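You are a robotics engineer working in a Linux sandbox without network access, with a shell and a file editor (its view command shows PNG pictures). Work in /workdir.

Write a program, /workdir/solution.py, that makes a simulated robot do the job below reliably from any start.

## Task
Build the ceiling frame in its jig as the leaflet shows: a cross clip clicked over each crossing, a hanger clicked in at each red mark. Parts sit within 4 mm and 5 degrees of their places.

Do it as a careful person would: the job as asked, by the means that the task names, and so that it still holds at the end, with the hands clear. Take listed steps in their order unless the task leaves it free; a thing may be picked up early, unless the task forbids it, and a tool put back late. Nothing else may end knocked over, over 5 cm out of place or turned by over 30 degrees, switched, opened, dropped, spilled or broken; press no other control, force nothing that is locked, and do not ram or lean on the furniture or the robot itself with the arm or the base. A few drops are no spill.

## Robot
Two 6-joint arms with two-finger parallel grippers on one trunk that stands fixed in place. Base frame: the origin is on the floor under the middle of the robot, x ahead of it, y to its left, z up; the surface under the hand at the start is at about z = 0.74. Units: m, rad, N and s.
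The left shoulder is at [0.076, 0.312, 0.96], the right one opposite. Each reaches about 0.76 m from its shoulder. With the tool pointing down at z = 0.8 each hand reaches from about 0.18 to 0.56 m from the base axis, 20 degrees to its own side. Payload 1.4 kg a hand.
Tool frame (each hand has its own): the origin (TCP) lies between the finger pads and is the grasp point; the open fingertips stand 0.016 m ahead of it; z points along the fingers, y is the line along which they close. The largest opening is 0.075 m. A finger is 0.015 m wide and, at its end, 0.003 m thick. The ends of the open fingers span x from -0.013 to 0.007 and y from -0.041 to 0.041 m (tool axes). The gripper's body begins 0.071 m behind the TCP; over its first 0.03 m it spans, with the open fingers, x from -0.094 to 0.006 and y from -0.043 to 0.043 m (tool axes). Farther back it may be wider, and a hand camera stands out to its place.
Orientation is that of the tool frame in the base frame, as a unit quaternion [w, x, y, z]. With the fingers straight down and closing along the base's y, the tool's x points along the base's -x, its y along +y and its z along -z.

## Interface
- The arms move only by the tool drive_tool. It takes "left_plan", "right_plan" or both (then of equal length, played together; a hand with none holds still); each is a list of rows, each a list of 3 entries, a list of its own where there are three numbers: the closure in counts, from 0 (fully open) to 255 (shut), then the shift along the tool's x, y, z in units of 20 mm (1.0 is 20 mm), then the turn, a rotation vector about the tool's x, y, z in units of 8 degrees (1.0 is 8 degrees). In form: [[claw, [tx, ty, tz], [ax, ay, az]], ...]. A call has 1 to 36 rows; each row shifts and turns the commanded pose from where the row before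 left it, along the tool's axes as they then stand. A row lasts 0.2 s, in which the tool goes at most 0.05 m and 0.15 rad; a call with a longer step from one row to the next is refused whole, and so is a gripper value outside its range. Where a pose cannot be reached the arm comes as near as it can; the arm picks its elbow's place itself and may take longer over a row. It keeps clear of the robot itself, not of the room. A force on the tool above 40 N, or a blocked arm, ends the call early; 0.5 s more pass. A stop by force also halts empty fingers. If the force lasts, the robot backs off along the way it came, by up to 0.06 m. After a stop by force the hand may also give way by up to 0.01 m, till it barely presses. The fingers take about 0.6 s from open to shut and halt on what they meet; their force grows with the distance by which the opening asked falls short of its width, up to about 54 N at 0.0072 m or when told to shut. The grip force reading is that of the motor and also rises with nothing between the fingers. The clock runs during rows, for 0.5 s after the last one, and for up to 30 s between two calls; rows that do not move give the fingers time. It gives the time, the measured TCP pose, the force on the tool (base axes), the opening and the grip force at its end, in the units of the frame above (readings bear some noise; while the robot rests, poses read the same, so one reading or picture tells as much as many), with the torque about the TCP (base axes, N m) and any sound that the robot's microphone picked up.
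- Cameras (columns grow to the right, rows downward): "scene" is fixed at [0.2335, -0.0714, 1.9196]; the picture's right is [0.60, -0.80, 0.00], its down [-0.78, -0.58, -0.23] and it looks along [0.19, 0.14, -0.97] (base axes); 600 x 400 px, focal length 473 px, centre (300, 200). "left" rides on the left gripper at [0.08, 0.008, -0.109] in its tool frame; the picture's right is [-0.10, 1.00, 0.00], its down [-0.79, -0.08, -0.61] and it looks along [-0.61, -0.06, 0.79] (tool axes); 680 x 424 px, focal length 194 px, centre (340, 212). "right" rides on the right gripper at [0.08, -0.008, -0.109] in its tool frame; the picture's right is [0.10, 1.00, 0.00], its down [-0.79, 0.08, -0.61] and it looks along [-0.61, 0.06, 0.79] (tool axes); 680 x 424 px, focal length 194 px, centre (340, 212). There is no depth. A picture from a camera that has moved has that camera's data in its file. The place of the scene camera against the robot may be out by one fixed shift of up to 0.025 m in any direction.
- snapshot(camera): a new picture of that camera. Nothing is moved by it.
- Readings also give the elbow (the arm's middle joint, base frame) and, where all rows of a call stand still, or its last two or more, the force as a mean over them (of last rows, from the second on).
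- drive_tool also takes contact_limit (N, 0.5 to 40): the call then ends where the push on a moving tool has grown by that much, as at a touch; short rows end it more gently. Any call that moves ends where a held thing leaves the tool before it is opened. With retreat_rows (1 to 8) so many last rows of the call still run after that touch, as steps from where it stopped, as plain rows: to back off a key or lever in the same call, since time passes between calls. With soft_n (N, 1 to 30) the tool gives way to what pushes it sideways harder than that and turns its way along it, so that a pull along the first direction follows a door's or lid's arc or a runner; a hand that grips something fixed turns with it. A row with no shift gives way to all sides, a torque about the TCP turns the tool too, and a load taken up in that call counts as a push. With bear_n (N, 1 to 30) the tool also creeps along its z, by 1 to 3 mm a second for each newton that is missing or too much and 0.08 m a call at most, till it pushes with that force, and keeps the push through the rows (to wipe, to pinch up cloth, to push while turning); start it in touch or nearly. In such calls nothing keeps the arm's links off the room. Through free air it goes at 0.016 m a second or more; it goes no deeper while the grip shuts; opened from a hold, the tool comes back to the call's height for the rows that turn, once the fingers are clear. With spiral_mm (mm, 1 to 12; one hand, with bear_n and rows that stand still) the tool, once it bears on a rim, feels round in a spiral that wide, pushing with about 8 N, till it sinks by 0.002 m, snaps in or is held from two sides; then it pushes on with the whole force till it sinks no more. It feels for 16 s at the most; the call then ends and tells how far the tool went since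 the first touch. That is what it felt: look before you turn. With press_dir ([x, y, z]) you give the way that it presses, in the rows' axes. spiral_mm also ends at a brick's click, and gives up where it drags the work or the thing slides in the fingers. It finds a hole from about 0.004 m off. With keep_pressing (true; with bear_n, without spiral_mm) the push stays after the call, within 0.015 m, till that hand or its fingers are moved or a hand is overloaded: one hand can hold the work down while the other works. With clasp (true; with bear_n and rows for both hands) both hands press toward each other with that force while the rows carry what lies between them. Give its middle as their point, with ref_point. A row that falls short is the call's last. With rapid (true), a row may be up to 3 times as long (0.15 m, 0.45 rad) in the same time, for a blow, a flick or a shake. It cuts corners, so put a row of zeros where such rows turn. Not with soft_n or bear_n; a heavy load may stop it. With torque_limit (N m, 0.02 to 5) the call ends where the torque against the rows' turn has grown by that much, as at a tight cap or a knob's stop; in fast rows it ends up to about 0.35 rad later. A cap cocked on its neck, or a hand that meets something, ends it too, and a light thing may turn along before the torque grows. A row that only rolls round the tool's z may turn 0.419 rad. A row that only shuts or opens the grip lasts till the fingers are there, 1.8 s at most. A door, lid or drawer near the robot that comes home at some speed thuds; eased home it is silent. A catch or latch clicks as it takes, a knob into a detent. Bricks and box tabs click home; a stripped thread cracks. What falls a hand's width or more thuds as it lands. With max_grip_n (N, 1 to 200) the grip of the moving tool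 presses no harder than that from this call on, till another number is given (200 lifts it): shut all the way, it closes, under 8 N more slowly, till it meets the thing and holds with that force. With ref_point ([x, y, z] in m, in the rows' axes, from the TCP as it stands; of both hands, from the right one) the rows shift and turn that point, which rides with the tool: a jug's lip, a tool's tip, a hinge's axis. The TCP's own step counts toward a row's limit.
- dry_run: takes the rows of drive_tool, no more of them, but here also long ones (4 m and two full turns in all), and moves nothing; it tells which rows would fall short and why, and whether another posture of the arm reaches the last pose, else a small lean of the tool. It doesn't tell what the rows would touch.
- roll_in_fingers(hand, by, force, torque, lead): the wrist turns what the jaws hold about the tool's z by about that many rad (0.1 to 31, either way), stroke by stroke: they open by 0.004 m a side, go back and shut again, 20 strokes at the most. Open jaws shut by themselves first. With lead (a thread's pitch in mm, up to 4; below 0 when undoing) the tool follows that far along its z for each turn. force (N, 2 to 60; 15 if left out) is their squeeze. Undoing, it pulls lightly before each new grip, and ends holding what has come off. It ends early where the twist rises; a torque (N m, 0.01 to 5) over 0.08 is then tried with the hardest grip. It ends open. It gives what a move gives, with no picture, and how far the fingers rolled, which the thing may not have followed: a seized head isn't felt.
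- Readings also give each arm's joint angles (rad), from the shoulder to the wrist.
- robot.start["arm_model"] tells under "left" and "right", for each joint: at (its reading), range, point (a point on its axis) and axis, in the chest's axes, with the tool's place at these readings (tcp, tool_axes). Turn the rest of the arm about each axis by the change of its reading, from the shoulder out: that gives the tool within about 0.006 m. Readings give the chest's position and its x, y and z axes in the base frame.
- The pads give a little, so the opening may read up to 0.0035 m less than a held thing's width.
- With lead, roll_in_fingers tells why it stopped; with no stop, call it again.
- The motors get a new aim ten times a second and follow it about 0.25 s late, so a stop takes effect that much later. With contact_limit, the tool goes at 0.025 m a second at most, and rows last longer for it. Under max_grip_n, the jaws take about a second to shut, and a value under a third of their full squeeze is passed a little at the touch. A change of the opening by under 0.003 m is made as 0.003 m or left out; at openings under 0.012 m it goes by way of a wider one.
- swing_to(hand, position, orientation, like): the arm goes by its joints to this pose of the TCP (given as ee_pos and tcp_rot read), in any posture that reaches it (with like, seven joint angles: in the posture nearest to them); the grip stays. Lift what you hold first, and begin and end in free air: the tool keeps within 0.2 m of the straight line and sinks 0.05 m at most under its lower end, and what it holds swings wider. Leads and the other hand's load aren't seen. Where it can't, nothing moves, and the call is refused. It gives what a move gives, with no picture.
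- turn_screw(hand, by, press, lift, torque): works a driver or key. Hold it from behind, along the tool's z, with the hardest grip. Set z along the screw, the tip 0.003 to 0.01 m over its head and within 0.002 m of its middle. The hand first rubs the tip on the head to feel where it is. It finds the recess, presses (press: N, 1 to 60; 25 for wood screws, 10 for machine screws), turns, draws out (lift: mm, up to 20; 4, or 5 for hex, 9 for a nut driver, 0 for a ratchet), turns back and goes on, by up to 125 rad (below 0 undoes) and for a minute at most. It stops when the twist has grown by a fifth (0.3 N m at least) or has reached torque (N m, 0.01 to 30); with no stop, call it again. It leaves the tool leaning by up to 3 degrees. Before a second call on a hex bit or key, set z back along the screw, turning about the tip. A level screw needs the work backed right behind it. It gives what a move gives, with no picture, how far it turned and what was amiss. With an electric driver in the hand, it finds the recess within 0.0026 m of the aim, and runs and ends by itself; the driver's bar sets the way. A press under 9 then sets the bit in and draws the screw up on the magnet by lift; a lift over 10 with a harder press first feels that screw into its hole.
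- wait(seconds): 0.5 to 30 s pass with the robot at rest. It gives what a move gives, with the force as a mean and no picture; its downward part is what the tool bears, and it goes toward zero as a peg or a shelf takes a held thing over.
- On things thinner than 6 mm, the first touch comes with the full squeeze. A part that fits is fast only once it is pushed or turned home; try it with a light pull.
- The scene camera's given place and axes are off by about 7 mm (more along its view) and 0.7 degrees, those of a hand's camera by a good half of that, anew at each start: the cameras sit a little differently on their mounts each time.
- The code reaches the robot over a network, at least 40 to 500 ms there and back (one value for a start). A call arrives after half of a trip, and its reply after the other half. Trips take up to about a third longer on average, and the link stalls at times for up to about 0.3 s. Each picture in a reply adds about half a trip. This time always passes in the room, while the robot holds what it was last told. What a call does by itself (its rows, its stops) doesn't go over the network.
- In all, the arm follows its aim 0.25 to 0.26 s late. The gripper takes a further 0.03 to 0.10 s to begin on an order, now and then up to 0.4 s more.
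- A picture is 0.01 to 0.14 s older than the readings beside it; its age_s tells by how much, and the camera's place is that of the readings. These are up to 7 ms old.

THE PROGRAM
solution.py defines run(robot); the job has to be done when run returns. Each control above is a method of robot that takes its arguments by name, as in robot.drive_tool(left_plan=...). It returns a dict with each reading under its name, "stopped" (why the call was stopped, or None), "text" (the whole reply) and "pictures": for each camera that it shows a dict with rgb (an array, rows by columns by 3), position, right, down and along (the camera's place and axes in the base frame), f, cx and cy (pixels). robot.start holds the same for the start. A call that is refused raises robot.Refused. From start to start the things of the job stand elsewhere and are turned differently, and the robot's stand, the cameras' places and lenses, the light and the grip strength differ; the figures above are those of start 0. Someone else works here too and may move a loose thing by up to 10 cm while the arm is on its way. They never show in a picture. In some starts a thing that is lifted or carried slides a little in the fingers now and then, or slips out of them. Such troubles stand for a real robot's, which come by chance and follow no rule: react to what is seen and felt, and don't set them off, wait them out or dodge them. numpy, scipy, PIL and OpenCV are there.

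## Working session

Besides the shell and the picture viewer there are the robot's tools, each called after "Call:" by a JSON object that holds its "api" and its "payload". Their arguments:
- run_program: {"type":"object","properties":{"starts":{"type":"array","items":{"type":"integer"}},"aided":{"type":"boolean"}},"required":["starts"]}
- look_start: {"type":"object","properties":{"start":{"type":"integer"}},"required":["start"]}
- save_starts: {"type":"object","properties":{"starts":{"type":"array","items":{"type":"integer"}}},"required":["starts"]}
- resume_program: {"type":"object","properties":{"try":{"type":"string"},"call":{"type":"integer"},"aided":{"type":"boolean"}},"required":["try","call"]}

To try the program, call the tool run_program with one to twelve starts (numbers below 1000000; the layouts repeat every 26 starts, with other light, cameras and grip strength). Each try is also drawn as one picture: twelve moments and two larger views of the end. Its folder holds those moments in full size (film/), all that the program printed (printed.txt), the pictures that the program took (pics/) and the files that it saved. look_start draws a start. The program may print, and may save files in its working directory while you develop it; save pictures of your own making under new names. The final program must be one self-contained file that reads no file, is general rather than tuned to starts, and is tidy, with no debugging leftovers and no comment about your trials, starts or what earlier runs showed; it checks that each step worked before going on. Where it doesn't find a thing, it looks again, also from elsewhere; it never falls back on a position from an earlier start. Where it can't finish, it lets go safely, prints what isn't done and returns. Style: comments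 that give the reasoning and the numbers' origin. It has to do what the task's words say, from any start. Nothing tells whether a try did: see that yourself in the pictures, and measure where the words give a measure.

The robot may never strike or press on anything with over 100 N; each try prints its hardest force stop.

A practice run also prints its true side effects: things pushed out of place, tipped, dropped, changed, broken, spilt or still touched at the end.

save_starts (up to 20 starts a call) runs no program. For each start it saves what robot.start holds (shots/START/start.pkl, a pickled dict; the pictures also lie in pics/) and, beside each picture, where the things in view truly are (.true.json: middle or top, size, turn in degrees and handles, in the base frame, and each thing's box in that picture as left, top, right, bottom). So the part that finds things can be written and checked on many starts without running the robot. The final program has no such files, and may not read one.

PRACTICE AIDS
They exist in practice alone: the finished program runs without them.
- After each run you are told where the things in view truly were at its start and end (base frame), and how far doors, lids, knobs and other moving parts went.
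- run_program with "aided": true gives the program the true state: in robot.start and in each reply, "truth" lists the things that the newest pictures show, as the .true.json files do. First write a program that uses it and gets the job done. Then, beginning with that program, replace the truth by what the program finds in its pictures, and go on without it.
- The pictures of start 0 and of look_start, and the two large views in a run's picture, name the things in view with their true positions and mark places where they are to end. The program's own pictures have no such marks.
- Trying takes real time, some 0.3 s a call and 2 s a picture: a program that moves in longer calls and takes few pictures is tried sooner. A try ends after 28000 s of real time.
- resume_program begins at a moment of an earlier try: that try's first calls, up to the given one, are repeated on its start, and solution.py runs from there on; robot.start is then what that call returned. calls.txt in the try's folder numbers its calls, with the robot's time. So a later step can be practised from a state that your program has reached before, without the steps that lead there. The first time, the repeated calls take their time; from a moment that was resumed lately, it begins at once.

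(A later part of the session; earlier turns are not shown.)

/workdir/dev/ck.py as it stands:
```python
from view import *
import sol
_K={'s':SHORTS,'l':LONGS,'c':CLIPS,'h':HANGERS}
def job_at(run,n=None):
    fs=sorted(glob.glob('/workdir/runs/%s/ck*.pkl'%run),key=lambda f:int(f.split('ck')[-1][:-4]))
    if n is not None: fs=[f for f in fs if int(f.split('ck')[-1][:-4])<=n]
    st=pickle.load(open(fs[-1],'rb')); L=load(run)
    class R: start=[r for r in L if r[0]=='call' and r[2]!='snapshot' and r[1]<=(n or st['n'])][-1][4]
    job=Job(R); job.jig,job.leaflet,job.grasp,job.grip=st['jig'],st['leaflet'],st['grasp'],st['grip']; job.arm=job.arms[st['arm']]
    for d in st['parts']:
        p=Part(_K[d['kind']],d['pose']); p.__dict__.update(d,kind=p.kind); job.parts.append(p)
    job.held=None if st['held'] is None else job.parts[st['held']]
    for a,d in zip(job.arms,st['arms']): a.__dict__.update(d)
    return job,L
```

```bash
cd /workdir && sed -n 1,300p src/h_job.py
```

```text
# ---------------------------------------------------------------------------------------------
# The job
# ---------------------------------------------------------------------------------------------

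# The rows of Job.pass_rim: share of the reach, depth under the rim (mm), shares of the dip and of
# the twist, push downward (N) and share of the push sideways.
SWEEP = np.array([
    (-1, -4, 1, 0, 0, 0), (-1, -1, 1, 0, 0, 0), (-1, 2, 1, 0, 1, 0), (-1, 3, 1, 0, 1.5, 0), (-1, 3, 1, 0, 1.5, 0),
    (-0.5, 3, 1, 0.5, 1.5, 0.3), (0, 3, 1, 1, 1.5, 0.6), (0.3, 3, 1, 0, 1.5, 1), (0.5, 3, 1, -1, 1.5, 1),
    (0.5, 4, 1, -1, 1.5, 1), (0.5, 4, 0.8, 0, 2, 1), (0.5, 4, 0.6, 1, 2, 1), (0.5, 5, 0.5, 1, 2, 1),
    (0.3, 5, 0.4, 0, 2, 1), (0.3, 5, 0.3, -1, 2, 1), (0.3, 5, 0.2, -1, 2, 0.8), (0, 6, 0.1, 0, 2, 0.6),
    (0, 6, 0, 0.7, 2, 0.3), (0, 6, 0, 0.7, 2, 0), (0, 6, 0, -0.4, 2, 0), (0, 6, 0, 0, 2, 0), (0, 6, 0, 0, 2, 0)])
# Where each hand looks from at first: azimuth from its shoulder (outward is positive), reach,
# height, lean and turn of the tool. The first views show the jig, the others the table around it.
SURVEY = [(-40, 0.30, 0.93, 0, 0), (-40, 0.34, 0.90, 0, -60), (-45, 0.44, 0.90, 15, 25), (-20, 0.48, 0.92, 20, 0),
          (5, 0.47, 0.92, 14, 30), (-15, 0.45, 0.92, 0, 90), (5, 0.36, 0.92, 0, 90), (30, 0.40, 0.92, 0, 70),
          (40, 0.34, 0.92, 0, 20), (-15, 0.25, 0.93, 0, 85), (-5, 0.25, 0.95, 0, 0)]
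FAR_VIEWS = [(-25, 0.58, 0.9, 40, 0), (-10, 0.58, 0.9, 40, 0), (10, 0.58, 0.9, 40, 0)]   # once the leaflet is known
STOCK = {LONGS: 2, SHORTS: 3, CLIPS: 6, HANGERS: 4}   # long ones first: a short one looks like half of one
THERE, GONE = 0.6, 0.45           # scores of a fit over which a part is there, and under which it is not
EMPTY = 4 * MM                    # fingers that are less open than this hold nothing


class Lost(Trouble):
    """A part is not where it was."""

    def __init__(self, part):
        super().__init__(f"a {part.kind.shape.name} is not where it was")
        self.part = part


def misfit(shape, T, seat):
    """How far the worst lower corner of a part is from its place in a seat: sideways, and in height."""
    corners = shape.lo * [(1, 1, 1), (-1, 1, 1), (1, -1, 1), (-1, -1, 1)]
    off = min((carry(T - seat @ turn, corners) for turn in TWINS), key=lambda d: norm(d).sum())
    return norm(off[:, :2]).max(), np.abs(off[:, 2]).max()


class Job:
    def __init__(self, robot):
        self.link = Link(robot)
        self.arms = [Arm(self.link, hand) for hand in ("left", "right")]
        self.arm = self.arms[0]   # the arm at work; the other one is parked
        self.jig = self.leaflet = None
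        self.surveys = 0
        self.parts = []
        self.held = None          # the part in the hand
        self.grasp = None         # the tool's pose in that part's frame
        self.grip = None          # the index of the kind's grasp that is most like it
        self.doubt_frame = False  # whether a part has failed to go in since the frame was inspected

    def bodies(self, *without):
        """All that the hands must keep clear of. The frame is fixed by the first sight of the
        jig, which may be out by 25 mm, so the trunk is placed by the shoulders."""
        left, right = (arm.true_foot for arm in self.arms)
        trunk = pose((left + right) / 2, about(2, math.atan2(*(left - right)[:2] * (-1, 1))))
        fixed = [(TRUNK, trunk), (JIG, self.jig), (LEAFLET, self.leaflet)]
        return [b for b in fixed if b[1] is not None] + [p.body for p in self.parts if p not in without]

    # -- moving about --

    def use(self, arm):
        if arm is not self.arm:
            self.park()
        self.arm = arm

    def park(self):
        self.travel(pose((0.22, 0.5 * self.arm.side, 0.97), tool_axes(50 * self.arm.side)))

    def travel(self, goal, run_up=False):
        """Takes the hand, with what it holds, to a tool pose."""
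        arm = self.arm
        load = None if self.held is None else carry(inv(self.grasp), self.held.kind.shape.points[::4])
        if norm(gap(goal, arm.tool)[:3]) > 0.1:
            arm.trim = np.eye(4)
        path = find_route(arm, arm.backward(goal), self.bodies(self.held), load)
        if path is None:
            raise Trouble("no free way for the hand")
        arm.follow(path, run_up=run_up)

    # -- seeing --

    def calibrate_camera(self):
        """The fingers' outline tells how the camera sits on its hand."""
        arm = self.arm
        pic = Picture(self.link.snapshot(arm.hand), np.eye(4), arm.mount, arm.opening)
        doubt = levered(spread((2.5, 2.5, 4.5), 0.25, arm.mount[:3, :3]), -arm.mount[:3, 3])
        match = locate(pic, Fingers(arm.opening), np.eye(4), doubt, tries=4000)
        log("camera", arm.hand, round(match.score, 2), np.round((inv(match.pose) @ arm.mount)[:3, 3] / MM, 1))  #DEV
        if match.score > 0.75:
            arm.mount = inv(match.pose) @ arm.mount
        return match.score > 0.75

    def observe(self):
        """A picture. If it shows enough of the jig, that corrects its pose and the arm's model."""
        arm = self.arm
        pic = arm.look()
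        if self.held is not None:
            self.held.pose = pic.tool @ inv(self.grasp)
        if arm.sightings:
            match = locate(pic, JIG, self.jig, pic.doubt(self.jig), [p.body for p in self.parts],
                           1000 if len(arm.sightings) > 3 else 6000)
        else:
            match = find_jig(pic)
        if match.score > (0.65 if arm.sightings else 0.7) and match.seen > 0.06 and match.odd < 8:
            if self.jig is None:
                self.jig = pose((*match.pose[:2, 3], TABLE), about(2, rotvec(match.pose[:3, :3])[2]))
            pic.tool_doubt = levered(match.covariance, pic.tool[:3, 3] - match.pose[:3, 3])
            pic.tool = self.jig @ inv(match.pose) @ pic.tool
            arm.learn(pic.tool, pic.tool_doubt)
            pic.sighted = True
        return pic

    def sight_held(self, pic, mm, degrees):
        """Fits the held part. The pads fix it across them; along them it may be out by so many mm
        and degrees, or by much more if it has slid."""
        part = self.held
        if self.arm.opening < EMPTY:
            raise Lost(part)

        def fit(expected, mm, degrees):
            askew = (0.7 if part.kind.firm[self.grip] else 4) + degrees / 10
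            doubt = spread((mm, 0.5 + mm / 20, mm), (askew, degrees, askew), pic.tool[:3, :3])
            doubt = levered(doubt, expected[:3, 3] - carry(pic.tool, PAD[None])[0]) + spread(0.1, 0.05)
            return locate(pic, part.kind.shape, expected, doubt, self.bodies(part), 1000 + 500 * round(mm))

        match, slid = (fit(pic.tool @ inv(self.grasp), *doubt) for doubt in ((mm, degrees), (10, 10)))
        if best_of([match, slid], (0, 0.015)) is slid:
            match = fit(slid.pose, 4, 5)
        if match.score > 0.55:
            self.grasp = inv(match.pose) @ pic.tool
        part.pose = pic.tool @ inv(self.grasp)
        return match.score > 0.55

    def sight_part(self, pic, part, mm, degrees, anchor=False, lengthwise=0):
        """Fits a part that lies near its known pose. False if it shows to be gone, None if the
        picture doesn't tell. With anchor, the part's being level on the table corrects the hand's pose."""
        tilt, height = (0.3, 0.7) if part.level else (2, 1.5)
        doubt = pic.doubt(part.pose) + spread((mm, mm, height), (tilt, tilt, degrees))
        doubt += spread((lengthwise, 0, 0), 0, part.pose[:3, :3])
        match = locate(pic, part.kind.shape, part.pose, doubt, self.bodies(part), 300 + 200 * round(mm + lengthwise))
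        if match.score < THERE or match.seen < 0.1:
            return False if match.score < GONE and match.seen > 0.2 else None
        part.lay(match.pose)
        if anchor:
            fix = part.pose @ inv(match.pose)
            self.arm.trim, pic.tool = fix @ self.arm.trim, fix @ pic.tool
        return True

    def look_at(self, point, count):
        """Pictures of a spot from 0.25 m, each from another side."""
        R = tool_axes(RNG.uniform(-180, 180, 400), RNG.uniform(0, 40, 400))
        views = pose(point, R) @ pose((-0.035, 0, -0.14))
        costs = [hold_costs(arm, views, 0.12, 0, self.bodies()) + 0.3 * (arm is not self.arm) for arm in self.arms]
        k = int(np.argmin([np.sort(cost)[10] for cost in costs]))
        self.use(self.arms[k])
        self.arm.set_opening(0.075)
        pictures, cost = [], costs[k]
        while len(pictures) < count and np.isfinite(cost).any():
            view = views[cost.argmin()]
            self.travel(view)
            pictures.append(self.observe())
            cost += 2 * np.exp(-(norm(gap(views, view)[:, 3:]) / 0.7) ** 2)
        return pictures

    def tour(self, arm, again):
        """One hand's pictures of its half of the table."""
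        self.use(arm)
        arm.set_opening(0.075)
        calibrated, taken = bool(arm.sightings) or self.calibrate_camera(), []
        for view in SURVEY + FAR_VIEWS * (self.leaflet is not None):
            azimuth, reach, height, pitch, turn = view + RNG.uniform(-1, 1, 5) * (10, 0.02, 0.01, 0, 20) * again
            p = arm.true_foot + about(2, azimuth * arm.side * DEG)[:, 0] * reach
            T = pose((p[0], p[1], height), tool_axes((azimuth + turn) * arm.side, pitch))
            q = arm.backward(T[None])
            if within_limits(q, 0).all() and hand_room(arm, q, arm.opening, self.bodies())[0] > 0.01:
                self.travel(T)
                calibrated = calibrated or self.calibrate_camera()
                taken.append((arm.read_joints, self.observe()))
        for joints, pic in taken:
            if not pic.sighted:   # by now the arm's model is better than when this was taken
                pic.tool, pic.tool_doubt = arm.predict(joints)[0], arm.doubt(joints)
        return [pic for joints, pic in taken]

    def survey(self):
        """Looks the table over with both hands, drops the loose parts that are no longer where
        they were, and adds those that are missing. Each survey looks from other places."""
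        again, self.surveys = self.surveys > 0, self.surveys + 1
        pictures = [pic for arm in self.arms[::-1] for pic in self.tour(arm, again)]
        if not all(arm.sightings for arm in self.arms):
            raise Trouble("the jig was not found")
        self.leaflet = find_leaflet(pictures, self.jig)
        for part in [part for part in self.parts if part.seat is None]:
            if verify(pictures, *part.body, self.bodies(part), not part.level).score < THERE:
                self.parts.remove(part)
        # Parts are laid out on the table, and clips upright; only later may they have fallen.
        table, frame = (self.jig @ pose((0.155, 0, 0)), (0.325, 0.8)), (self.jig, (0.18, 0.25))
        for area, tipping in [(table, False)] + again * [(frame, True)]:
            for kind, count in STOCK.items():
                count -= sum(part.kind is kind for part in self.parts)
                rests = kind.rests[:1] if kind is CLIPS and not again else kind.rests
                found = count and search(pictures, kind.shape, rests, count, area, self.bodies(), tipping,
                                         least=0.72 if tipping else THERE)
                self.parts += [Part(kind, T) for T in found or ()]
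        mark(self, "surveyed")  #DEV

    def find_again(self, part):
        """Searches for a part that was moved or has fallen: close by first, and then farther off."""
        self.parts.remove(part)
        spot, pictures = np.r_[part.middle[:2], TABLE], []
        for radius, offsets in ((0.05, [(0, 0)]), (0.13, []), (0.2, [(0, 0.13), (0, -0.13), (0.08, 0), (-0.08, 0)])):
            for offset in offsets:
                pictures += self.look_at(spot + (*offset, 0.02), 1 if pictures else 3)
            found = search(pictures, part.kind.shape, part.kind.rests, 1, (pose(spot), (radius, radius)),
                           self.bodies(), tipping=True, least=0.74 if radius < 0.1 else 0.66)
            if found:
                if part.seat is not None and max(misfit(part.kind.shape, found[0], part.seat)) > 6 * MM:
                    part.seat = None
                part.lay(found[0])
                self.parts.append(part)
                mark(self, "found again")  #DEV
                return

    # -- handling --

    def best_opening(self, tool, width):
        """The opening that leaves most room between a part and its neighbours."""
        openings = np.minimum(width + np.array([24, 20, 16, 12, 8]) * MM, 0.075)
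        q = np.tile(self.arm.backward(backed(tool, 3 * MM)), (len(openings), 1))
        return openings[np.argmax(np.round(hand_room(self.arm, q, openings, self.bodies()) / MM))]

    def check_around(self, part):
        """Looks at a part from close by, and at the loose parts around it. A channel that someone
        has moved along its length looks much the same, so it is searched for that way."""
        pic = self.observe()
        if not self.sight_part(pic, part, 5, 4, anchor=True, lengthwise=0 if part.kind.snaps else 25):
            raise Lost(part)
        for other in self.parts:
            near = other.kind.shape.distance(carry(inv(other.pose), pic.tool[None, :3, 3]))[0] < 0.13
            if near and other is not part and other.seat is None and self.sight_part(pic, other, 2, 2) is False:
                raise Lost(other)

    def pick(self, part, grip):
        arm, kind = self.arm, part.kind
        grasp, width, depth = kind.grasps[grip], kind.widths[grip], kind.depths[grip]
        arm.set_opening(self.best_opening(part.pose @ grasp, width))
        self.travel(backed(part.pose @ grasp, depth + 25 * MM), run_up=True)
        self.check_around(part)
        if np.isinf(hold_costs(arm, (part.pose @ grasp)[None], width, depth, self.bodies(part), 0.4, -2 * MM)).all():
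            raise Trouble("no room for the planned grip")
        arm.settle(backed(part.pose @ grasp, depth + 3 * MM), 1.5 * MM)
        if not self.sight_part(self.observe(), part, 1.5, 1.5, anchor=True):
            raise Lost(part)
        if norm(gap(backed(part.pose @ grasp, depth + 3 * MM), arm.tool)[:2]) > 1.5 * MM:
            arm.settle(backed(part.pose @ grasp, depth + 3 * MM), 1.5 * MM)
        arrived = arm.arrive(part.pose @ grasp) < 5 * MM
        if arrived:
            arm.set_opening(0)
        if not arrived or not width - 10 * MM < arm.opening < width + 4 * MM:
            log("   opening", arm.opening, width, arrived)  #DEV
            arm.set_opening(self.best_opening(arm.tool, width))
            arm.line(backed(arm.tool, depth + 15 * MM))
            raise Trouble(f"the fingers did not close on a {kind.shape.name}")
        self.held, self.grasp = part, kind.squared(inv(part.pose) @ arm.tool, arm.opening)
        self.grip = kind.unlike(self.grasp).argmin()
        self.link.snapped = False
        arm.line(raised(arm.tool, LIFT))
        self.sight_held(self.observe(), 2, 3)

    def release(self):
        arm, part = self.arm, self.held
        part.pose = arm.tool @ inv(self.grasp)
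        opening, self.held = self.best_opening(arm.tool, arm.opening), None
        arm.set_opening(opening)
        arm.line(backed(arm.tool, part.kind.depths[self.grip] + 20 * MM))

    def work(self, place, moves, forces):
        """Takes the held part through poses near a place (nudges in that place's axes), one in each
        row, and pushes it with these forces."""
        arm = self.arm
        aims = arm.bearing(place @ nudge(np.eye(4), moves) @ self.grasp, inv(self.grasp)[:3, 3], forces)
        arm.play(np.r_[arm.paced(aims[:1], 0.008 + 0.0005 * norm(forces[0])), aims[1:]])

    def press(self, place, force):
        """Under a hard push the robot may give up its aim unasked. The force then reads far too low."""
        self.work(place, np.zeros((1, 6)), [-force * UP])
        if force >= 15 and self.arm.reading("force")[2] < force / 2:
            self.arm.aim = self.arm.read_joints

    def put_down(self, place):
        arm, part, grasp = self.arm, self.held, self.grasp
        self.travel(raised(place @ grasp, 20 * MM), run_up=True)
        self.sight_held(self.observe(), 3, 4)
        if not within_limits(arm.backward(place @ self.grasp), 0) or (place @ (grasp - self.grasp))[2, 3] > 5 * MM:
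            raise Trouble(f"a {part.kind.shape.name} has slid in the fingers")
        arm.settle(raised(place @ self.grasp, 8 * MM), 2 * MM, 1)
        self.press(place, 1.5)
        self.press(arm.tool @ inv(self.grasp), 0)
```

```bash
cd /workdir && sed -n 300,580p src/h_job.py
```

```text
        self.press(arm.tool @ inv(self.grasp), 0)
        self.release()
        part.lay(Ground(self.bodies(part)).drop(part.kind.shape, place[None])[0])
        if self.sight_part(self.observe(), part, 3, 3) is False:
            raise Lost(part)

    def let_go(self):
        """The last resort: lowers the held part where it is, until it or the hand is about to touch."""
        arm, bodies = self.arm, self.bodies(self.held)
        tools = raised(arm.tool, -np.arange(0, 0.4, 2 * MM)[:, None])
        load = carry(tools @ inv(self.grasp), self.held.kind.shape.points)
        free = np.minimum(hand_room(arm, arm.backward(tools), arm.opening, bodies), room(load, 0, bodies))
        arm.line(tools[np.argmax(free < 3 * MM)], 0.01)
        self.release()

    def rake(self, part):
        """Draws a part nearer under the shut fingertips."""
        plan = plan_rake(self.arms, part, self.bodies(part))
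        if plan is None:
            raise Trouble(f"a {part.kind.shape.name} is out of reach")
        arm, tool, pull = plan
        log("rake", part.kind.shape.name, arm.hand, part.middle, lean(tool) / DEG, pull)  #DEV
        self.use(arm)
        arm.set_opening(0.075)
        self.travel(backed(raised(tool, 25 * MM), 30 * MM), run_up=True)
        before = part.middle
        self.check_around(part)
        tool = pose(part.middle - before) @ tool
        arm.set_opening(0)
        arm.settle(raised(tool, 12 * MM), 2 * MM)
        shares = np.r_[0, 0, np.linspace(0, 1, math.ceil(norm(pull) / 0.006)), 1]
        aims = arm.bearing(pose(np.outer(shares, pull)) @ tool, FINGERTIP, -2.5 * UP + pull / norm(pull))
        arm.play(np.r_[arm.paced(aims[:1], 0.006), aims])
        arm.line(backed(raised(pose(pull) @ tool, 40 * MM), 10 * MM), 0.012)
        part.pose = pose(pull) @ part.pose
        self.find_again(part)

    # -- fitting --

    def seat_now(self, pic, seat):
        """A clip's or hanger's seat as the channels under it lie: they have some play in the jig."""
        shift = np.zeros(3)
        for part in self.parts if self.held.kind.snaps else ():
            if part.seat is not None and not part.kind.snaps and abs((inv(part.seat) @ seat)[1, 3]) < 0.02:
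                if self.sight_part(pic, part, 1, 0.4) is False or max(misfit(*part.body, part.seat)) > 5 * MM:
                    part.pose = part.seat
                moved = (part.pose @ inv(part.seat) @ seat - seat)[:3, 3] * (1, 1, 0)
                across = part.seat[:3, 1]
                shift += across * (moved @ across) if self.held.kind is CLIPS else moved
        return pose(np.clip(shift, -3 * MM, 3 * MM)) @ seat

    def line_up(self, seat, height):
        """Brings the held part over its seat by sight. Gives the seat as it was last seen."""
        arm, part = self.arm, self.held
        for k in range(4):
            pic = self.observe()
            if not self.sight_held(pic, *((1.5, 2) if k else (5, 5))) and k:
                raise Trouble(f"the held {part.kind.shape.name} can't be made out")
            now = self.seat_now(pic, seat)
            side, high = misfit(*part.body, raised(now, height))
            log(f"  aim {np.round(gap(part.pose, raised(now, height)) / np.repeat([MM, DEG], 3), 1)} worst {side / MM:.1f} {high / MM:.1f} seat {np.round(gap(now, seat)[:2] / MM, 1)}")  #DEV
            q = arm.backward((now @ self.grasp)[None])
            if not within_limits(q, 0.2).all() or hand_room(arm, q, arm.opening, self.bodies(part))[0] < -2 * MM:
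                raise Trouble(f"a {part.kind.shape.name} has slid in the fingers")
            if side < 2 * MM and high < 4 * MM or k == 3:
                return now
            arm.settle(raised(now, height) @ self.grasp, 1.5 * MM)

    def pass_rim(self, seat, rim, corner):
        """Works the part past a place where it has less play than the hand's aim is good for.

        It comes down off-centre with one edge dipped, so that this edge is sure to be inside,
        and is pushed over until the edge meets the wall and the rest drops in. Twisting to and
        fro breaks the friction meanwhile, and finds the one degree in which it fits."""
        size = (self.held.kind.shape.hi - self.held.kind.shape.lo)[:2]
        lead = np.array([(1, 1), (-1, -1), (1, -1), (-1, 1)][corner % 4]) * (rim.reach > 0)
        tilt = (lead * rim.dip / size)[::-1] * (-1, 1)
        over, depth, tilted, twisted, down, pushed = SWEEP.T
        moves = np.c_[np.outer(over, lead * rim.reach), np.maximum(rim.height - depth * MM, 0),
                      np.outer(tilted, tilt), twisted * rim.twist]
        self.work(seat, moves, np.outer(down, -UP) + np.outer(pushed * rim.push, seat[:3, :2] @ lead))
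        status(self, seat, f"rim {rim.height / MM:.0f}")  #DEV
        return (self.arm.tool @ inv(self.grasp) - seat)[2, 3] < rim.height - 2.5 * MM

    def push_home(self, seat):
        """Presses the part down, and if it snaps in, harder and harder until that is heard."""
        snaps = self.held.kind.snaps
        for force in (10, 15, 20, 24, 28) if snaps else ():
            if not self.link.snapped:
                self.press(seat, force)
                status(self, seat, f"F {force}")  #DEV
        self.press(seat, 0.5)
        return self.link.snapped or not snaps

    def work_in(self, seat, attempt):
        """From over its seat, takes the part past its rims and home. Resting on the last rim, it
        would be twisted out of the fingers by the push, so it is first seen to be down."""
        *upper, last = self.held.kind.rims
        if not all(self.pass_rim(seat, rim, attempt) for rim in upper):
            return False
        for corner in range(attempt, attempt + 2):
            self.pass_rim(seat, last, corner)
            self.press(seat, 3)
            status(self, seat, "light")  #DEV
            self.sight_held(self.observe(), 1.5, 3)
            side, high = misfit(*self.held.body, seat)
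            log("   seen", np.round(gap(self.held.pose, seat) / np.repeat([MM, DEG], 3), 1), round(side / MM, 1), round(high / MM, 1))  #DEV
            if (self.link.snapped or side < 5 * MM and high < 7 * MM) and self.push_home(seat):
                return True
            if side > 8 * MM or high > last.height + 5 * MM:
                return False
        return False

    def withdraw(self, seat, height):
        """Lifts the part out again with a wiggle: wedged, it would lift the channel from its slots."""
        heights = np.arange((self.arm.tool @ inv(self.grasp) - seat)[2, 3], height, 2 * MM)
        if len(heights) > 1:
            wiggle = np.outer(np.sin(np.arange(len(heights)) * math.pi / 2), (0.7 * MM, 0, 0, 0, 0, 1.5 * DEG))
            self.work(seat, wiggle + np.outer(heights, np.eye(6)[2]), np.zeros((len(heights), 3)))
        self.arm.line(raised(seat, height) @ self.grasp, run_up=True)

    def insert(self, seat):
        kind = self.held.kind
        height = kind.rims[0].height + 8 * MM
        self.travel(raised(seat @ self.grasp, height + 4 * MM), run_up=True)
        for attempt in range(4):
            now = self.line_up(seat, height)
            mark(self, "aimed")  #DEV
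            if self.work_in(now, attempt):
                return self.leave_in(seat)
            self.withdraw(now, height)
        self.doubt_frame = True
        raise Trouble(f"a {kind.shape.name} does not go in")

    def leave_in(self, seat):
        """Lets go of the part in its seat. A snap proves that it is home; a channel is looked at."""
        part = self.held
        part.seat, part.level = seat, True
        self.release()
        part.pose = seat
        if not part.kind.snaps:
            if self.sight_part(self.observe(), part, 2, 1) is False:
                raise Lost(part)
            log("   inspect", np.round(np.array(misfit(*part.body, seat)) / MM, 1))  #DEV
            if max(misfit(*part.body, seat)) > 5 * MM:
                part.seat, part.level = None, False

    # -- the whole job --

    def open_steps(self):
        """The leaflet's steps that are not finished: the kind and the empty seats of each."""
        filled = [part.seat[:3, 3] for part in self.parts if part.seat is not None]
        steps = [(kind, [S for S in self.jig @ np.array(seats) if all(norm(S[:3, 3] - p) > MM for p in filled)])
                 for kind, seats in STEPS]
        return [step for step in steps if step[1]]

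    def fetch(self, kind, seats):
        """Picks up the part of this kind that is easiest to get into one of the seats, or, if no
        grasp reaches any, draws one nearer."""
        loose = [part for part in self.parts if part.kind is kind and part.seat is None]
        if not loose:
            return self.survey()
        # What lies on the jig goes first, as it may be in the way of the others.
        on_jig = [part for part in loose if (np.abs(carry(inv(self.jig), part.middle[None])) < JIG.hi)[0, :2].all()]
        plan = Plan(self.arms, self.jig, kind, seats, self.bodies())
        choice = on_jig and plan.choose(on_jig, self.bodies) or plan.choose(loose, self.bodies)
        if choice is None:
            part = min(loose, key=lambda p: p.tried.min() + min(norm(p.middle - a.foot) for a in self.arms))
            part.tried += 0.1
            return self.rake(part)
        part, side, grip = choice
        part.tried[side] += 0.6 * np.exp(-kind.unlike(kind.grasps[grip]) ** 2)
        self.use(self.arms[side])
        log("picking", kind.shape.name, self.arm.hand, part.middle.round(3).tolist(), f"lean {lean(part.pose @ kind.grasps[grip]) / DEG:.0f}", (carry(kind.grasps[grip], PAD[None])[0] / MM).round(), round(kind.widths[grip] / MM))  #DEV
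        self.pick(part, grip)
        log("picked", self.arm.opening, np.round(gap(self.grasp, kind.grasps[grip]) / np.repeat([MM, DEG], 3), 1))  #DEV

    def deliver(self, may_seat):
        """Takes the held part to a seat, or to a place from which it is nearer to one."""
        kind, steps = self.held.kind, self.open_steps()
        seats = next(seats for other, seats in steps if other is kind)
        plan = Plan(self.arms, self.jig, kind, seats, self.bodies(self.held))
        found = plan.destination(self.arm, self.grasp, self.grip, may_seat and steps[0][0] is kind)
        if found is None:
            raise Trouble(f"no place for the held {kind.shape.name}")
        place, final = found
        log("to", "seat" if final else "stopover", ((inv(self.jig) @ place)[:3, 3] / MM).round(), f"up {place[2, 2]:.1f} lean {lean(place @ self.grasp) / DEG:.0f}")  #DEV
        return self.insert(place) if final else self.put_down(place)

    def recover(self, trouble):
        """Gets the hand clear after a trouble, and looks for what is lost."""
        arm, part, lost = self.arm, self.held, getattr(trouble, "part", None)
        if part is not None:
            arm.set_opening(0)    # if the part is gone, this gives the fingers time to show it
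            T = arm.tool @ inv(self.grasp)
            if self.link.snapped:
                self.leave_in(min(self.open_steps()[0][1], key=lambda seat: norm((T - seat)[:3, 3])))
            elif arm.opening < EMPTY:
                part.pose, self.held, lost = T, None, part
        if arm.tool[2, 3] < TABLE + 0.12:
            arm.line(raised(arm.tool, 40 * MM))
        if lost is not None:
            self.find_again(lost)

    def inspect(self):
        """Looks at the frame from three sides. A channel that is out of its slots counts as loose
        again, unless a clip holds it, and a part that is gone is searched for."""
        self.doubt_frame = False
        pictures = self.look_at(self.jig[:3, 3] + 0.07 * UP, 3)
        seated = [part for part in self.parts if part.seat is not None]
        clips = np.array([part.seat[:3, 3] for part in seated if part.kind is CLIPS]).reshape(-1, 3)
        for part in seated:
            match = verify(pictures, part.kind.shape, part.seat, self.bodies(part), tipping=True)
            log("   final", part.kind.shape.name, round(match.score, 2), np.round(np.array(misfit(part.kind.shape, match.pose, part.seat)) / MM, 1))  #DEV
            if not part.kind.snaps and (np.abs(carry(inv(part.seat), clips)[:, 1]) < 0.01).any():
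                continue
            if 0 < match.score < GONE:
                self.find_again(part)
            elif not part.kind.snaps and match.score > THERE and max(misfit(part.kind.shape, match.pose, part.seat)) > 5 * MM:
                part.seat, part.level, part.pose = None, False, match.pose

    def step(self, idle, troubled):
        """Does the next thing; idle steps have passed since a part last went in. True when all is done."""
        if self.held is not None:
            self.deliver(may_seat=not troubled)
        elif self.doubt_frame:
            self.inspect()
        # Parts that are not known of may be in the way, and may be why nothing goes forward.
        elif self.surveys < 3 and len(self.parts) < sum(STOCK.values()) or idle > 6 * (self.surveys + 1):
            self.survey()
        elif self.open_steps():
            self.fetch(*self.open_steps()[0])
        else:
            self.inspect()
            return not self.open_steps()
        return False

    def build(self):
        """Goes on step by step until the frame is built, or until there is no more hope of it."""
        trouble, idle, most = None, 0, 0
        while idle < 40 and self.surveys < 8:
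            last, trouble = trouble, None
            try:
                if last is not None:
                    self.recover(last)
                if self.step(idle, last is not None):
                    return
                mark(self, "stepped")  #DEV
            except (Trouble, ValueError) as caught:   # ValueError: a fit or a plan had nothing to go on
                log(__import__("traceback").format_exc()) if isinstance(caught, ValueError) else 0  #DEV
                print("Trouble:", caught)
                trouble = caught
            seated = sum(part.seat is not None for part in self.parts)
            idle, most = (0, seated) if seated > most else (idle + 1, most)

    def finish(self):
        """Sets down what the hand may still hold, takes it clear, and tells how things stand."""
        for attempt in range(6):
            try:
                if self.held is not None and attempt < 3:
                    self.deliver(may_seat=False)
                elif self.held is not None:
                    self.let_go()
                self.park()
                break
            except (Trouble, ValueError) as caught:
                print("Trouble:", caught)
        if self.jig is None:
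            return print("Not done: the jig was not found.")
        for kind, seats in self.open_steps():
            print(f"Not done: {len(seats)} x {kind.shape.name} missing in the frame.")
        if not self.open_steps():
            print("The frame is built.")


def run(robot):
    job = Job(robot)
    job.build()
    job.finish()
```

```bash
cd /workdir && cat src/d_arm.py
```

```text
# ---------------------------------------------------------------------------------------------
# An arm. Lengths and limits are those of robot.start["arm_model"]. The joints are counted as
# azimuth, shoulder, elbow, wrist pitch, wrist yaw (0 when straight) and roll.
# ---------------------------------------------------------------------------------------------

UPPER, FORE, FORE_OFFSET, WRIST = 0.264, 0.245, 0.06, 0.0739
TCP_FROM_WRIST = np.array([0.044, 0, 0.1664])
# The elbow is straight at 0.24. Near that, the force reckoned from the motors is wild and stops the arm.
LOWEST = np.array([-2.2, -1.0, 0.5, -1.536, -1.536, -2.06])
HIGHEST = np.array([2.2, 2.06, 3.05, 1.536, 1.536, 2.06])
# Room kept to the limits: for the readings' error, and at the elbow for control near full reach.
RESERVE = np.array([0, 0.1, 0.3, 0.12, 0.12, 0.12])
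# Each joint is a spring towards its aim (N m / rad, from the force read while pressing on a top).
STIFFNESS = np.array([80, 80, 80, 10, 10, 10])
# Friction holds a joint 3 to 10 mrad behind its aim. A run-up, always from the same side and from
# above, makes that lag the same each time: the hand then lands within about 0.6 mm.
RUN_UP = np.outer([1, 1, 0.66, 0.33, 0], [-14, -30, -25, 25, -16, -16]) * 1e-3


def chain(q):
    """Tool pose, and a point and the axis of each joint, from the foot of the shoulder."""
    q = np.moveaxis(np.asarray(q, float), -1, 0)
    base = about(2, q[0])
    upper, fore, link = (base @ about(1, a) for a in np.cumsum(q[1:4], 0))
    shoulder = base[..., 0] * 0.02
    elbow = shoulder + upper[..., 2] * UPPER
    bend = elbow + fore[..., 2] * FORE - fore[..., 0] * FORE_OFFSET
    wrist = bend + link[..., 2] * WRIST
    R = link @ about(0, q[4]) @ about(2, q[5])
    points = np.stack([0 * shoulder, shoulder, elbow, bend, wrist, wrist], -2)
    axes = np.stack([base[..., 2], *[base[..., 1]] * 3, link[..., 0], R[..., 2]], -2)
    return pose(wrist + R @ TCP_FROM_WRIST, R), points, axes


def unchain(T):
    """Joint angles (elbow up) for tool poses. Out of reach, the elbow comes out straight."""
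    R = T[..., :3, :3]
    wrist = T[..., :3, 3] - R @ TCP_FROM_WRIST
    azimuth = np.arctan2(wrist[..., 1], wrist[..., 0])
    A = about(2, -azimuth) @ R
    lean = np.arctan2(A[..., 0, 2], A[..., 2, 2]) % (2 * math.pi)
    yaw = -np.arcsin(np.clip(A[..., 1, 2], -1, 1))
    roll = np.arctan2(A[..., 1, 0], A[..., 1, 1])
    r = norm(wrist[..., :2]) - 0.02 - WRIST * np.sin(lean)
    z = wrist[..., 2] - WRIST * np.cos(lean)
    fore = math.hypot(FORE, FORE_OFFSET)
    fold = np.arccos(np.clip((r * r + z * z - UPPER ** 2 - fore ** 2) / (2 * UPPER * fore), -1, 1))
    shoulder = np.arctan2(r, z) - np.arctan2(fore * np.sin(fold), UPPER + fore * np.cos(fold))
    elbow = fold + math.atan2(FORE_OFFSET, FORE)
    return np.stack([azimuth, shoulder, elbow, lean - shoulder - elbow, yaw, roll], -1)


def within_limits(q, reserve=1.0):
    return ((q > LOWEST + reserve * RESERVE) & (q < HIGHEST - reserve * RESERVE)).all(-1)


def finely(corners):
    """A path through these joint angles, in steps of 0.03 rad at most."""
    legs = [np.linspace(a, b, 2 + int(np.abs(b - a).max() / 0.03))[1:] for a, b in zip(corners, corners[1:])]
    return np.concatenate([corners[:1], *legs])


class Trouble(Exception):
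    """A step did not go as planned."""


class Arm:
    """Moves one hand and knows where it truly is.

    The readings are out by some degrees. Every sight of the jig tells the true pose of the hand,
    and a model of the errors is fitted to these: a shift of the arm's foot, an offset and a sag
    at each joint, and an offset of the tool."""
    PRIOR = np.r_[np.array([30, 20, 2]) * MM, np.array([3.5, 2.5, 2.5, 2.5, 2.5, 2.5]) * DEG,
                  np.array([0.01, 3, 3, 5, 5, 5]) * DEG, np.full(3, 1 * MM), np.full(3, 0.3 * DEG)]
    FLOOR = spread(0.8, 0.2)      # what the model does not explain

    def __init__(self, link, hand):
        self.link, self.hand = link, hand
        self.side = 1 if hand == "left" else -1
        self.foot = np.array([0.06, 0.3 * self.side, 0.96])
        # The camera's place on the hand as the task gives it, until the fingers tell it better.
        axes = np.array([[-0.0974 * self.side, -0.7873, -0.6089], [0.9952, -0.077 * self.side, -0.0597 * self.side],
                         [0, -0.6118, 0.791]])
        self.mount = pose((0.08, 0.008 * self.side, -0.1095), rot(rotvec(axes)))
        self.errors, self.errors_doubt = np.zeros(len(self.PRIOR)), np.diag(self.PRIOR ** 2)
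        self.sightings = []
        self.trim = np.eye(4)         # what the latest sight of the jig adds to the model, hereabouts
        self.claw = 0
        self.aim = self.read_joints   # the readings that the joints are expected to come to

    # -- readings --

    def reading(self, name):
        return self.link.state[f"{self.hand}_{name}"]

    @property
    def opening(self):
        return self.reading("opening")

    @property
    def read_joints(self):
        w, x, y, z = self.reading("tcp_rot")
        return unchain(pose(self.reading("ee_pos") - self.foot, Rotation.from_quat([x, y, z, w]).as_matrix()))

    @property
    def joints(self):
        return self.read_joints + self.bend(self.read_joints, self.errors)

    @property
    def tool(self):
        return self.forward(self.joints)

    # -- the model --

    @staticmethod
    def bend(q, errors):
        """True minus read joint angles. The sag goes with the lever that the hand's weight has."""
        T, points, axes = chain(q)
        weight = T[..., None, :3, 3] + (T[..., :3, :3] @ (-0.03, 0, -0.11))[..., None, :]
        return errors[3:9] + errors[9:15] * (np.cross(weight - points, -UP) * axes).sum(-1)

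    @property
    def true_foot(self):
        return self.foot + self.errors[:3]

    def model(self, q, errors):
        return pose(self.foot + errors[:3]) @ chain(q)[0] @ nudge(np.eye(4), errors[15:])

    def forward(self, q):
        return self.trim @ self.model(q, self.errors)

    def backward(self, T):
        return unchain(pose(-self.true_foot) @ inv(self.trim) @ T @ inv(nudge(np.eye(4), self.errors[15:])))

    def predict(self, read):
        """True tool poses for joint readings, and how they change with the model's numbers."""
        T, *moved = (self.model(read + self.bend(read, e), e)
                     for e in [self.errors, *(self.errors + 1e-5 * np.eye(len(self.errors)))])
        return T, np.stack([gap(M, T) for M in moved], -1) / 1e-5

    def doubt(self, read):
        J = self.predict(read)[1]
        return J @ self.errors_doubt @ J.T + self.FLOOR

    def learn(self, true_tool, covariance):
        """Takes in a sighting of the present pose; it replaces an earlier one from much the same."""
        here = self.read_joints
        self.sightings = [s for s in self.sightings if np.abs(s[0] - here).max() > 0.12]
        self.sightings.append((here, true_tool, np.linalg.inv(np.linalg.cholesky(covariance + self.FLOOR))))
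        read, seen, whiten = map(np.array, zip(*self.sightings))
        for turn in range(4):
            T, J = self.predict(read)
            miss, J = (whiten @ gap(seen, T)[..., None])[..., 0], whiten @ J
            trust = 1 / np.sqrt(1 + (norm(miss) / 6) ** 2) if turn else np.ones(len(miss))
            miss, J = (miss * trust[:, None]).ravel(), np.concatenate(J * trust[:, None, None])
            self.errors_doubt = np.linalg.inv(J.T @ J + np.diag(self.PRIOR ** -2))
            self.errors = self.errors + self.errors_doubt @ (J.T @ miss - self.errors / self.PRIOR ** 2)
        self.trim = true_tool @ inv(self.predict(here)[0])

    # -- moving --

    def play(self, aims):
        """Aims the joints at these readings, one in each row. Where the robot can't follow, it
        goes on from the pose that it reached, and so must the aim."""
        for k in range(0, len(aims), 36):
            T = chain(np.array([self.aim, *aims[k:k + 36]]))[0]
            rows = [[self.claw, (S[:3, 3] / 0.02).tolist(), (rotvec(S[:3, :3]) / (8 * DEG)).tolist()]
                    for S in inv(T[:-1]) @ T[1:]]
            stopped = self.link.drive({f"{self.hand}_plan": rows})
            if stopped or "out of reach" in self.link.state["text"]:
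                self.aim = self.read_joints
                if stopped or len(aims) > k + 36 or norm(gap(chain(self.aim)[0], T[-1])[:3]) > 0.03:
                    raise Trouble(stopped or "the arm can't go there")
            else:
                self.aim = aims[k:k + 36][-1]

    def as_read(self, q):
        return q - self.bend(q - self.bend(q, self.errors), self.errors)

    def paced(self, aims, stride):
        """Rows along a path of aims, within the limits of a row. Where the elbow must be bent more,
        shoulder and wrist make up for it, so that the hand comes nearer and does not sink."""
        aims = aims + np.outer(np.maximum(LOWEST[2] + 0.03 - aims[:, 2], 0), (0, -0.5, 1, -0.5, 0, 0))
        aims = finely(np.array([self.aim, *np.clip(aims, LOWEST + 0.03, HIGHEST - 0.03)]))
        T = chain(aims)[0]
        steps = gap(T[1:], T[:-1])
        effort = np.maximum(norm(steps[:, :3]) / stride, norm(steps[:, 3:]) / 0.14)
        clock = np.r_[0, np.cumsum(np.maximum(effort, np.abs(np.diff(aims, axis=0)).max(1) / 0.2) + 1e-9)]
        marks = np.linspace(0, clock[-1], math.ceil(clock[-1]) + 1)
        if len(marks) > 3:        # half-length rows at both ends soften the start and the stop
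            marks = np.sort(np.r_[marks, marks[1] / 2, marks[-1] - marks[1] / 2])
        return np.stack([np.interp(marks[1:], clock, joint) for joint in aims.T], -1)

    def follow(self, path, stride=0.04, run_up=False):
        """Goes along a path of true joint angles. What the hand is still off after a run-up comes
        from its weight, and is made up for from there on."""
        aims = self.paced(self.as_read(path), stride)
        self.play(np.r_[aims, aims[-1] + RUN_UP] if run_up else aims)
        if run_up:
            self.aim = self.read_joints

    def line(self, goal, stride=0.02, run_up=False):
        """Goes straight to a true tool pose."""
        start = self.forward(self.aim + self.bend(self.aim, self.errors))
        self.follow(self.backward(nudge(start, np.outer(np.linspace(0, 1, 9)[1:], gap(goal, start)))), stride, run_up)

    def settle(self, goal, tolerance=1 * MM, tries=2):
        """Height counts half: it is the least repeatable, and the least important."""
        for _ in range(tries):
            self.line(goal, run_up=True)
            miss = gap(goal, self.tool)
            if norm(miss[:3] * (1, 1, 0.5)) < tolerance and norm(miss[3:]) * 0.12 < tolerance:
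                break
        if norm(miss[:3]) > 8 * MM:
            raise Trouble("the hand does not get to its place")

    def arrive(self, goal):
        """Goes straight to a pose from a settled one. Gives how far it stays short along the fingers."""
        for aim in range(2):
            start = self.forward(self.aim + self.bend(self.aim, self.errors))
            short = (inv(self.tool) @ goal)[2, 3]
            if not aim or 1.5 * MM < short < 6 * MM:
                self.line(start @ pose(short * UP) if aim else goal, 0.01)
        return (inv(self.tool) @ goal)[2, 3]

    def bearing(self, tools, spot, force):
        """Aims that make the hand, held at these poses, push with a force at a spot (tool frame).

        Aiming the hand beyond what it touches would tilt it and drag it outward by a centimetre.
        Instead each joint's spring is wound up by just the torque that this force puts on it."""
        read = self.as_read(self.backward(tools))
        T, points, axes = chain(read)
        torque = (np.cross(carry(T, spot[None]) - points, np.asarray(force)[..., None, :]) * axes).sum(-1)
        return read + torque / STIFFNESS

    def set_opening(self, width):
        self.claw = int(np.clip(round(255 * (1 - width / 0.075)), 0, 255))
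        self.play([self.aim])

    def look(self):
        return Picture(self.link.snapshot(self.hand), self.tool, self.mount, self.opening, self.doubt(self.read_joints))


class Link:
    """The robot's calls, with the latest readings and the sounds heard."""

    def __init__(self, robot):
        self.robot, self.state = robot, robot.start
        self.snapped = False

    def drive(self, arguments):
        try:
            self.state = self.robot.drive_tool(**arguments)
        except self.robot.Refused as refusal:
            return str(refusal)
        self.snapped |= "snap" in self.state["text"]
        return self.state["stopped"]

    def snapshot(self, camera):
        return self.robot.snapshot(camera=camera)["pictures"][camera]
```

```bash
cd /workdir && cat dev/t_stuck.py dev/t_plan.py dev/t_path.py; cat build.py; ls dev | head -80; ls -d /workdir/* | head -40
```

```text
from ck import *
import time
for a in sys.argv[1:]:
    run,n=a.split(':'); job,L=job_at(run,int(n)); kind,seats=job.open_steps()[0]
    for p in job.parts: p.tried=np.zeros((2,len(p.kind.grasps)))
    for p in [p for p in job.parts if p.kind is kind and p.seat is None]:
        t0=time.time(); plan=Plan(job.arms,job.jig,kind,seats,job.bodies()); pk=plan.picks(p.pose,job.bodies(p)); c=plan.choose([p],job.bodies)
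        print(a,p.middle.round(3),p.pose[2,:3].round(1),'r %.3f'%min(norm((p.middle-x.true_foot)[:2]) for x in job.arms),'picks',np.isfinite(pk).sum(1),c and (c[1],'lean %.0f'%(lean(p.pose@kind.grasps[c[2]])/DEG),(carry(kind.grasps[c[2]],PAD[None])[0]/MM).round(),round(kind.widths[c[2]]/MM)),'%.1fs'%(time.time()-t0))
import time; t0=time.time()
from util import *
import sol
print('import %.1f'%(time.time()-t0),[len(k.grasps) for k in (SHORTS,LONGS,CLIPS,HANGERS)])
class R: start=pickle.load(open('/workdir/shots/0/start.pkl','rb'))
link=Link(R); arms=[Arm(link,h) for h in('left','right')]
for i in (map(int,sys.argv[1:]) if len(sys.argv)>1 else range(26)):
    J=true_jig(i); parts=true_parts(i); t0=time.time()
    fixed=[(JIG,J),(TRUNK,pose((.06,0,.96))),(LEAFLET,true_leaflet(i))]
    bw=lambda *ps: fixed+[p.body for p in parts if p not in ps]
    out=[]
    for kind,seats in STEPS:
        seats=[J@s for s in seats]; n=0
        while seats and n<14:
            n+=1; loose=[p for p in parts if p.kind is kind and p.seat is None]
            pl=Plan(arms,J,kind,seats,bw()); c=pl.choose(loose,bw) if loose else None
            if c is None and loose:
                p=min(loose,key=lambda p:min(norm(p.pose[:3,3]-a.foot) for a in arms)); r=plan_rake(arms,p,bw(p))
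                if r: out.append('RAKE%s%d:%s%s'%(r[0].hand[0],lean(r[1])/DEG,np.round(p.pose[:2,3],2),np.round(r[2][:2],2))); p.pose=pose(r[2])@p.pose; continue
            if c is None:
                out.append('!!%s%s'%(kind.shape.name[:2],[np.round(p.pose[:2,3],2).tolist() for p in loose])); break
            p,a,g=c; a=arms[a]; l0=lean(p.pose@kind.grasps[g])/DEG
            d=pl.destination(a,kind.grasps[g],g)
            if d is None: out.append('!!dest'); break
            T,final=d
            out.append('%s%s%d%s%s%d'%(kind.shape.name[0],a.hand[0].upper(),l0,'' if kind.firm[g] else '*','>' if final else '~' if T[2,2]>.9 else '_',lean(T@kind.grasps[g])/DEG))
            p.lay(T)
            if final: p.seat=T; seats=[s for s in seats if norm(s[:3,3]-T[:3,3])>.01]
    print(i,J[:2,3],len(parts),'%.0fs'%(time.time()-t0),len(out),' '.join(out),flush=True)
from ck import *
run,n0,n=sys.argv[1],int(sys.argv[2]),int(sys.argv[3])
job,L=job_at(run,n0); arm=job.arm; arm.trim=np.eye(4)
r=[r for r in L if r[0]=='call' and r[1]==n][0]; rows=r[3][arm.hand+'_plan']; T=chain(arm.aim)[0]; P=carry(inv(job.grasp),job.held.kind.shape.points)
print(r[4]['text'][-300:])
for k,(c,t,a) in enumerate(rows):
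    T=T@pose(np.array(t)*.02,rot(np.array(a)*8*DEG)); q=unchain(T); tq=q+arm.bend(q,arm.errors); W=arm.forward(tq); Q=carry(W,P); far=Q[Q[:,0].argmax()]
    print(k,q.round(2),'tcp',(W[:3,3]*1000).round(),'far end',(far*1000).round(),'low',(Q[Q[:,2].argmin()]*1000).round(),'free %.0f'%(1000*room(Q[None],0,job.bodies(job.held),TABLE)[0]))
import sys,glob,re
mode=sys.argv[1] if len(sys.argv)>1 else 'lib'
src=''.join(open(f).read() for f in sorted(glob.glob('/workdir/src/*.py')))
open('/workdir/dev/sol.py','w').write(src)
if mode=='final':
    out=[l for l in src.split('\n') if '#DEV' not in l]
    open('/workdir/solution.py','w').write('\n'.join(out))
elif mode!='lib':
    open('/workdir/solution.py','w').write(src+'\n'+open('/workdir/dev/hooks.py').read()+'\n'+(open(mode).read() if mode!='dev' else ''))
__pycache__
armcal.py
b_held.py
b_part.py
ba2.py
ba3.py
bench
bench.py
ck.py
finger.py
hooks.py
jig7.pkl
jigba.py
jigfit.py
jigs.pkl
lay2.py
layouts.py
leaf.pkl
lg.sh
mkbench.py
mkleaf.py
modelba.py
partba.py
reach.py
rect.py
show.py
sol.py
src_ctx3
src_ctx4
src_ctx5
src_ctx6
src_ctx7
src_ctx9a
t1.py
t_arm.py
t_beam.py
t_calls.py
t_cmd.py
t_cov.py
t_det.py
t_drop.py
t_felt.py
t_finger.py
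t_fric.py
t_fric2.py
t_glare.py
t_ins.py
t_jig.py
t_leaf.py
t_leaf2.py
t_miss.py
t_miss2.py
t_miss3.py
t_miss4.py
t_oor.py
t_path.py
t_plan.py
t_rake.py
t_reach2.py
t_rim.py
t_stiff.py
t_stuck.py
t_sv.py
t_tr.py
t_truth.py
t_txt.py
t_view.py
t_z.py
util.py
view.py
vis.py
x1.py
x2.py
x3.py
x4.py
x5.py
x6.py
x7.py
xcommon.py
xlib.py
/workdir/build.py
/workdir/dev
/workdir/pics
/workdir/runs
/workdir/shots
/workdir/solution.py
/workdir/src
/workdir/start0
/workdir/v
```

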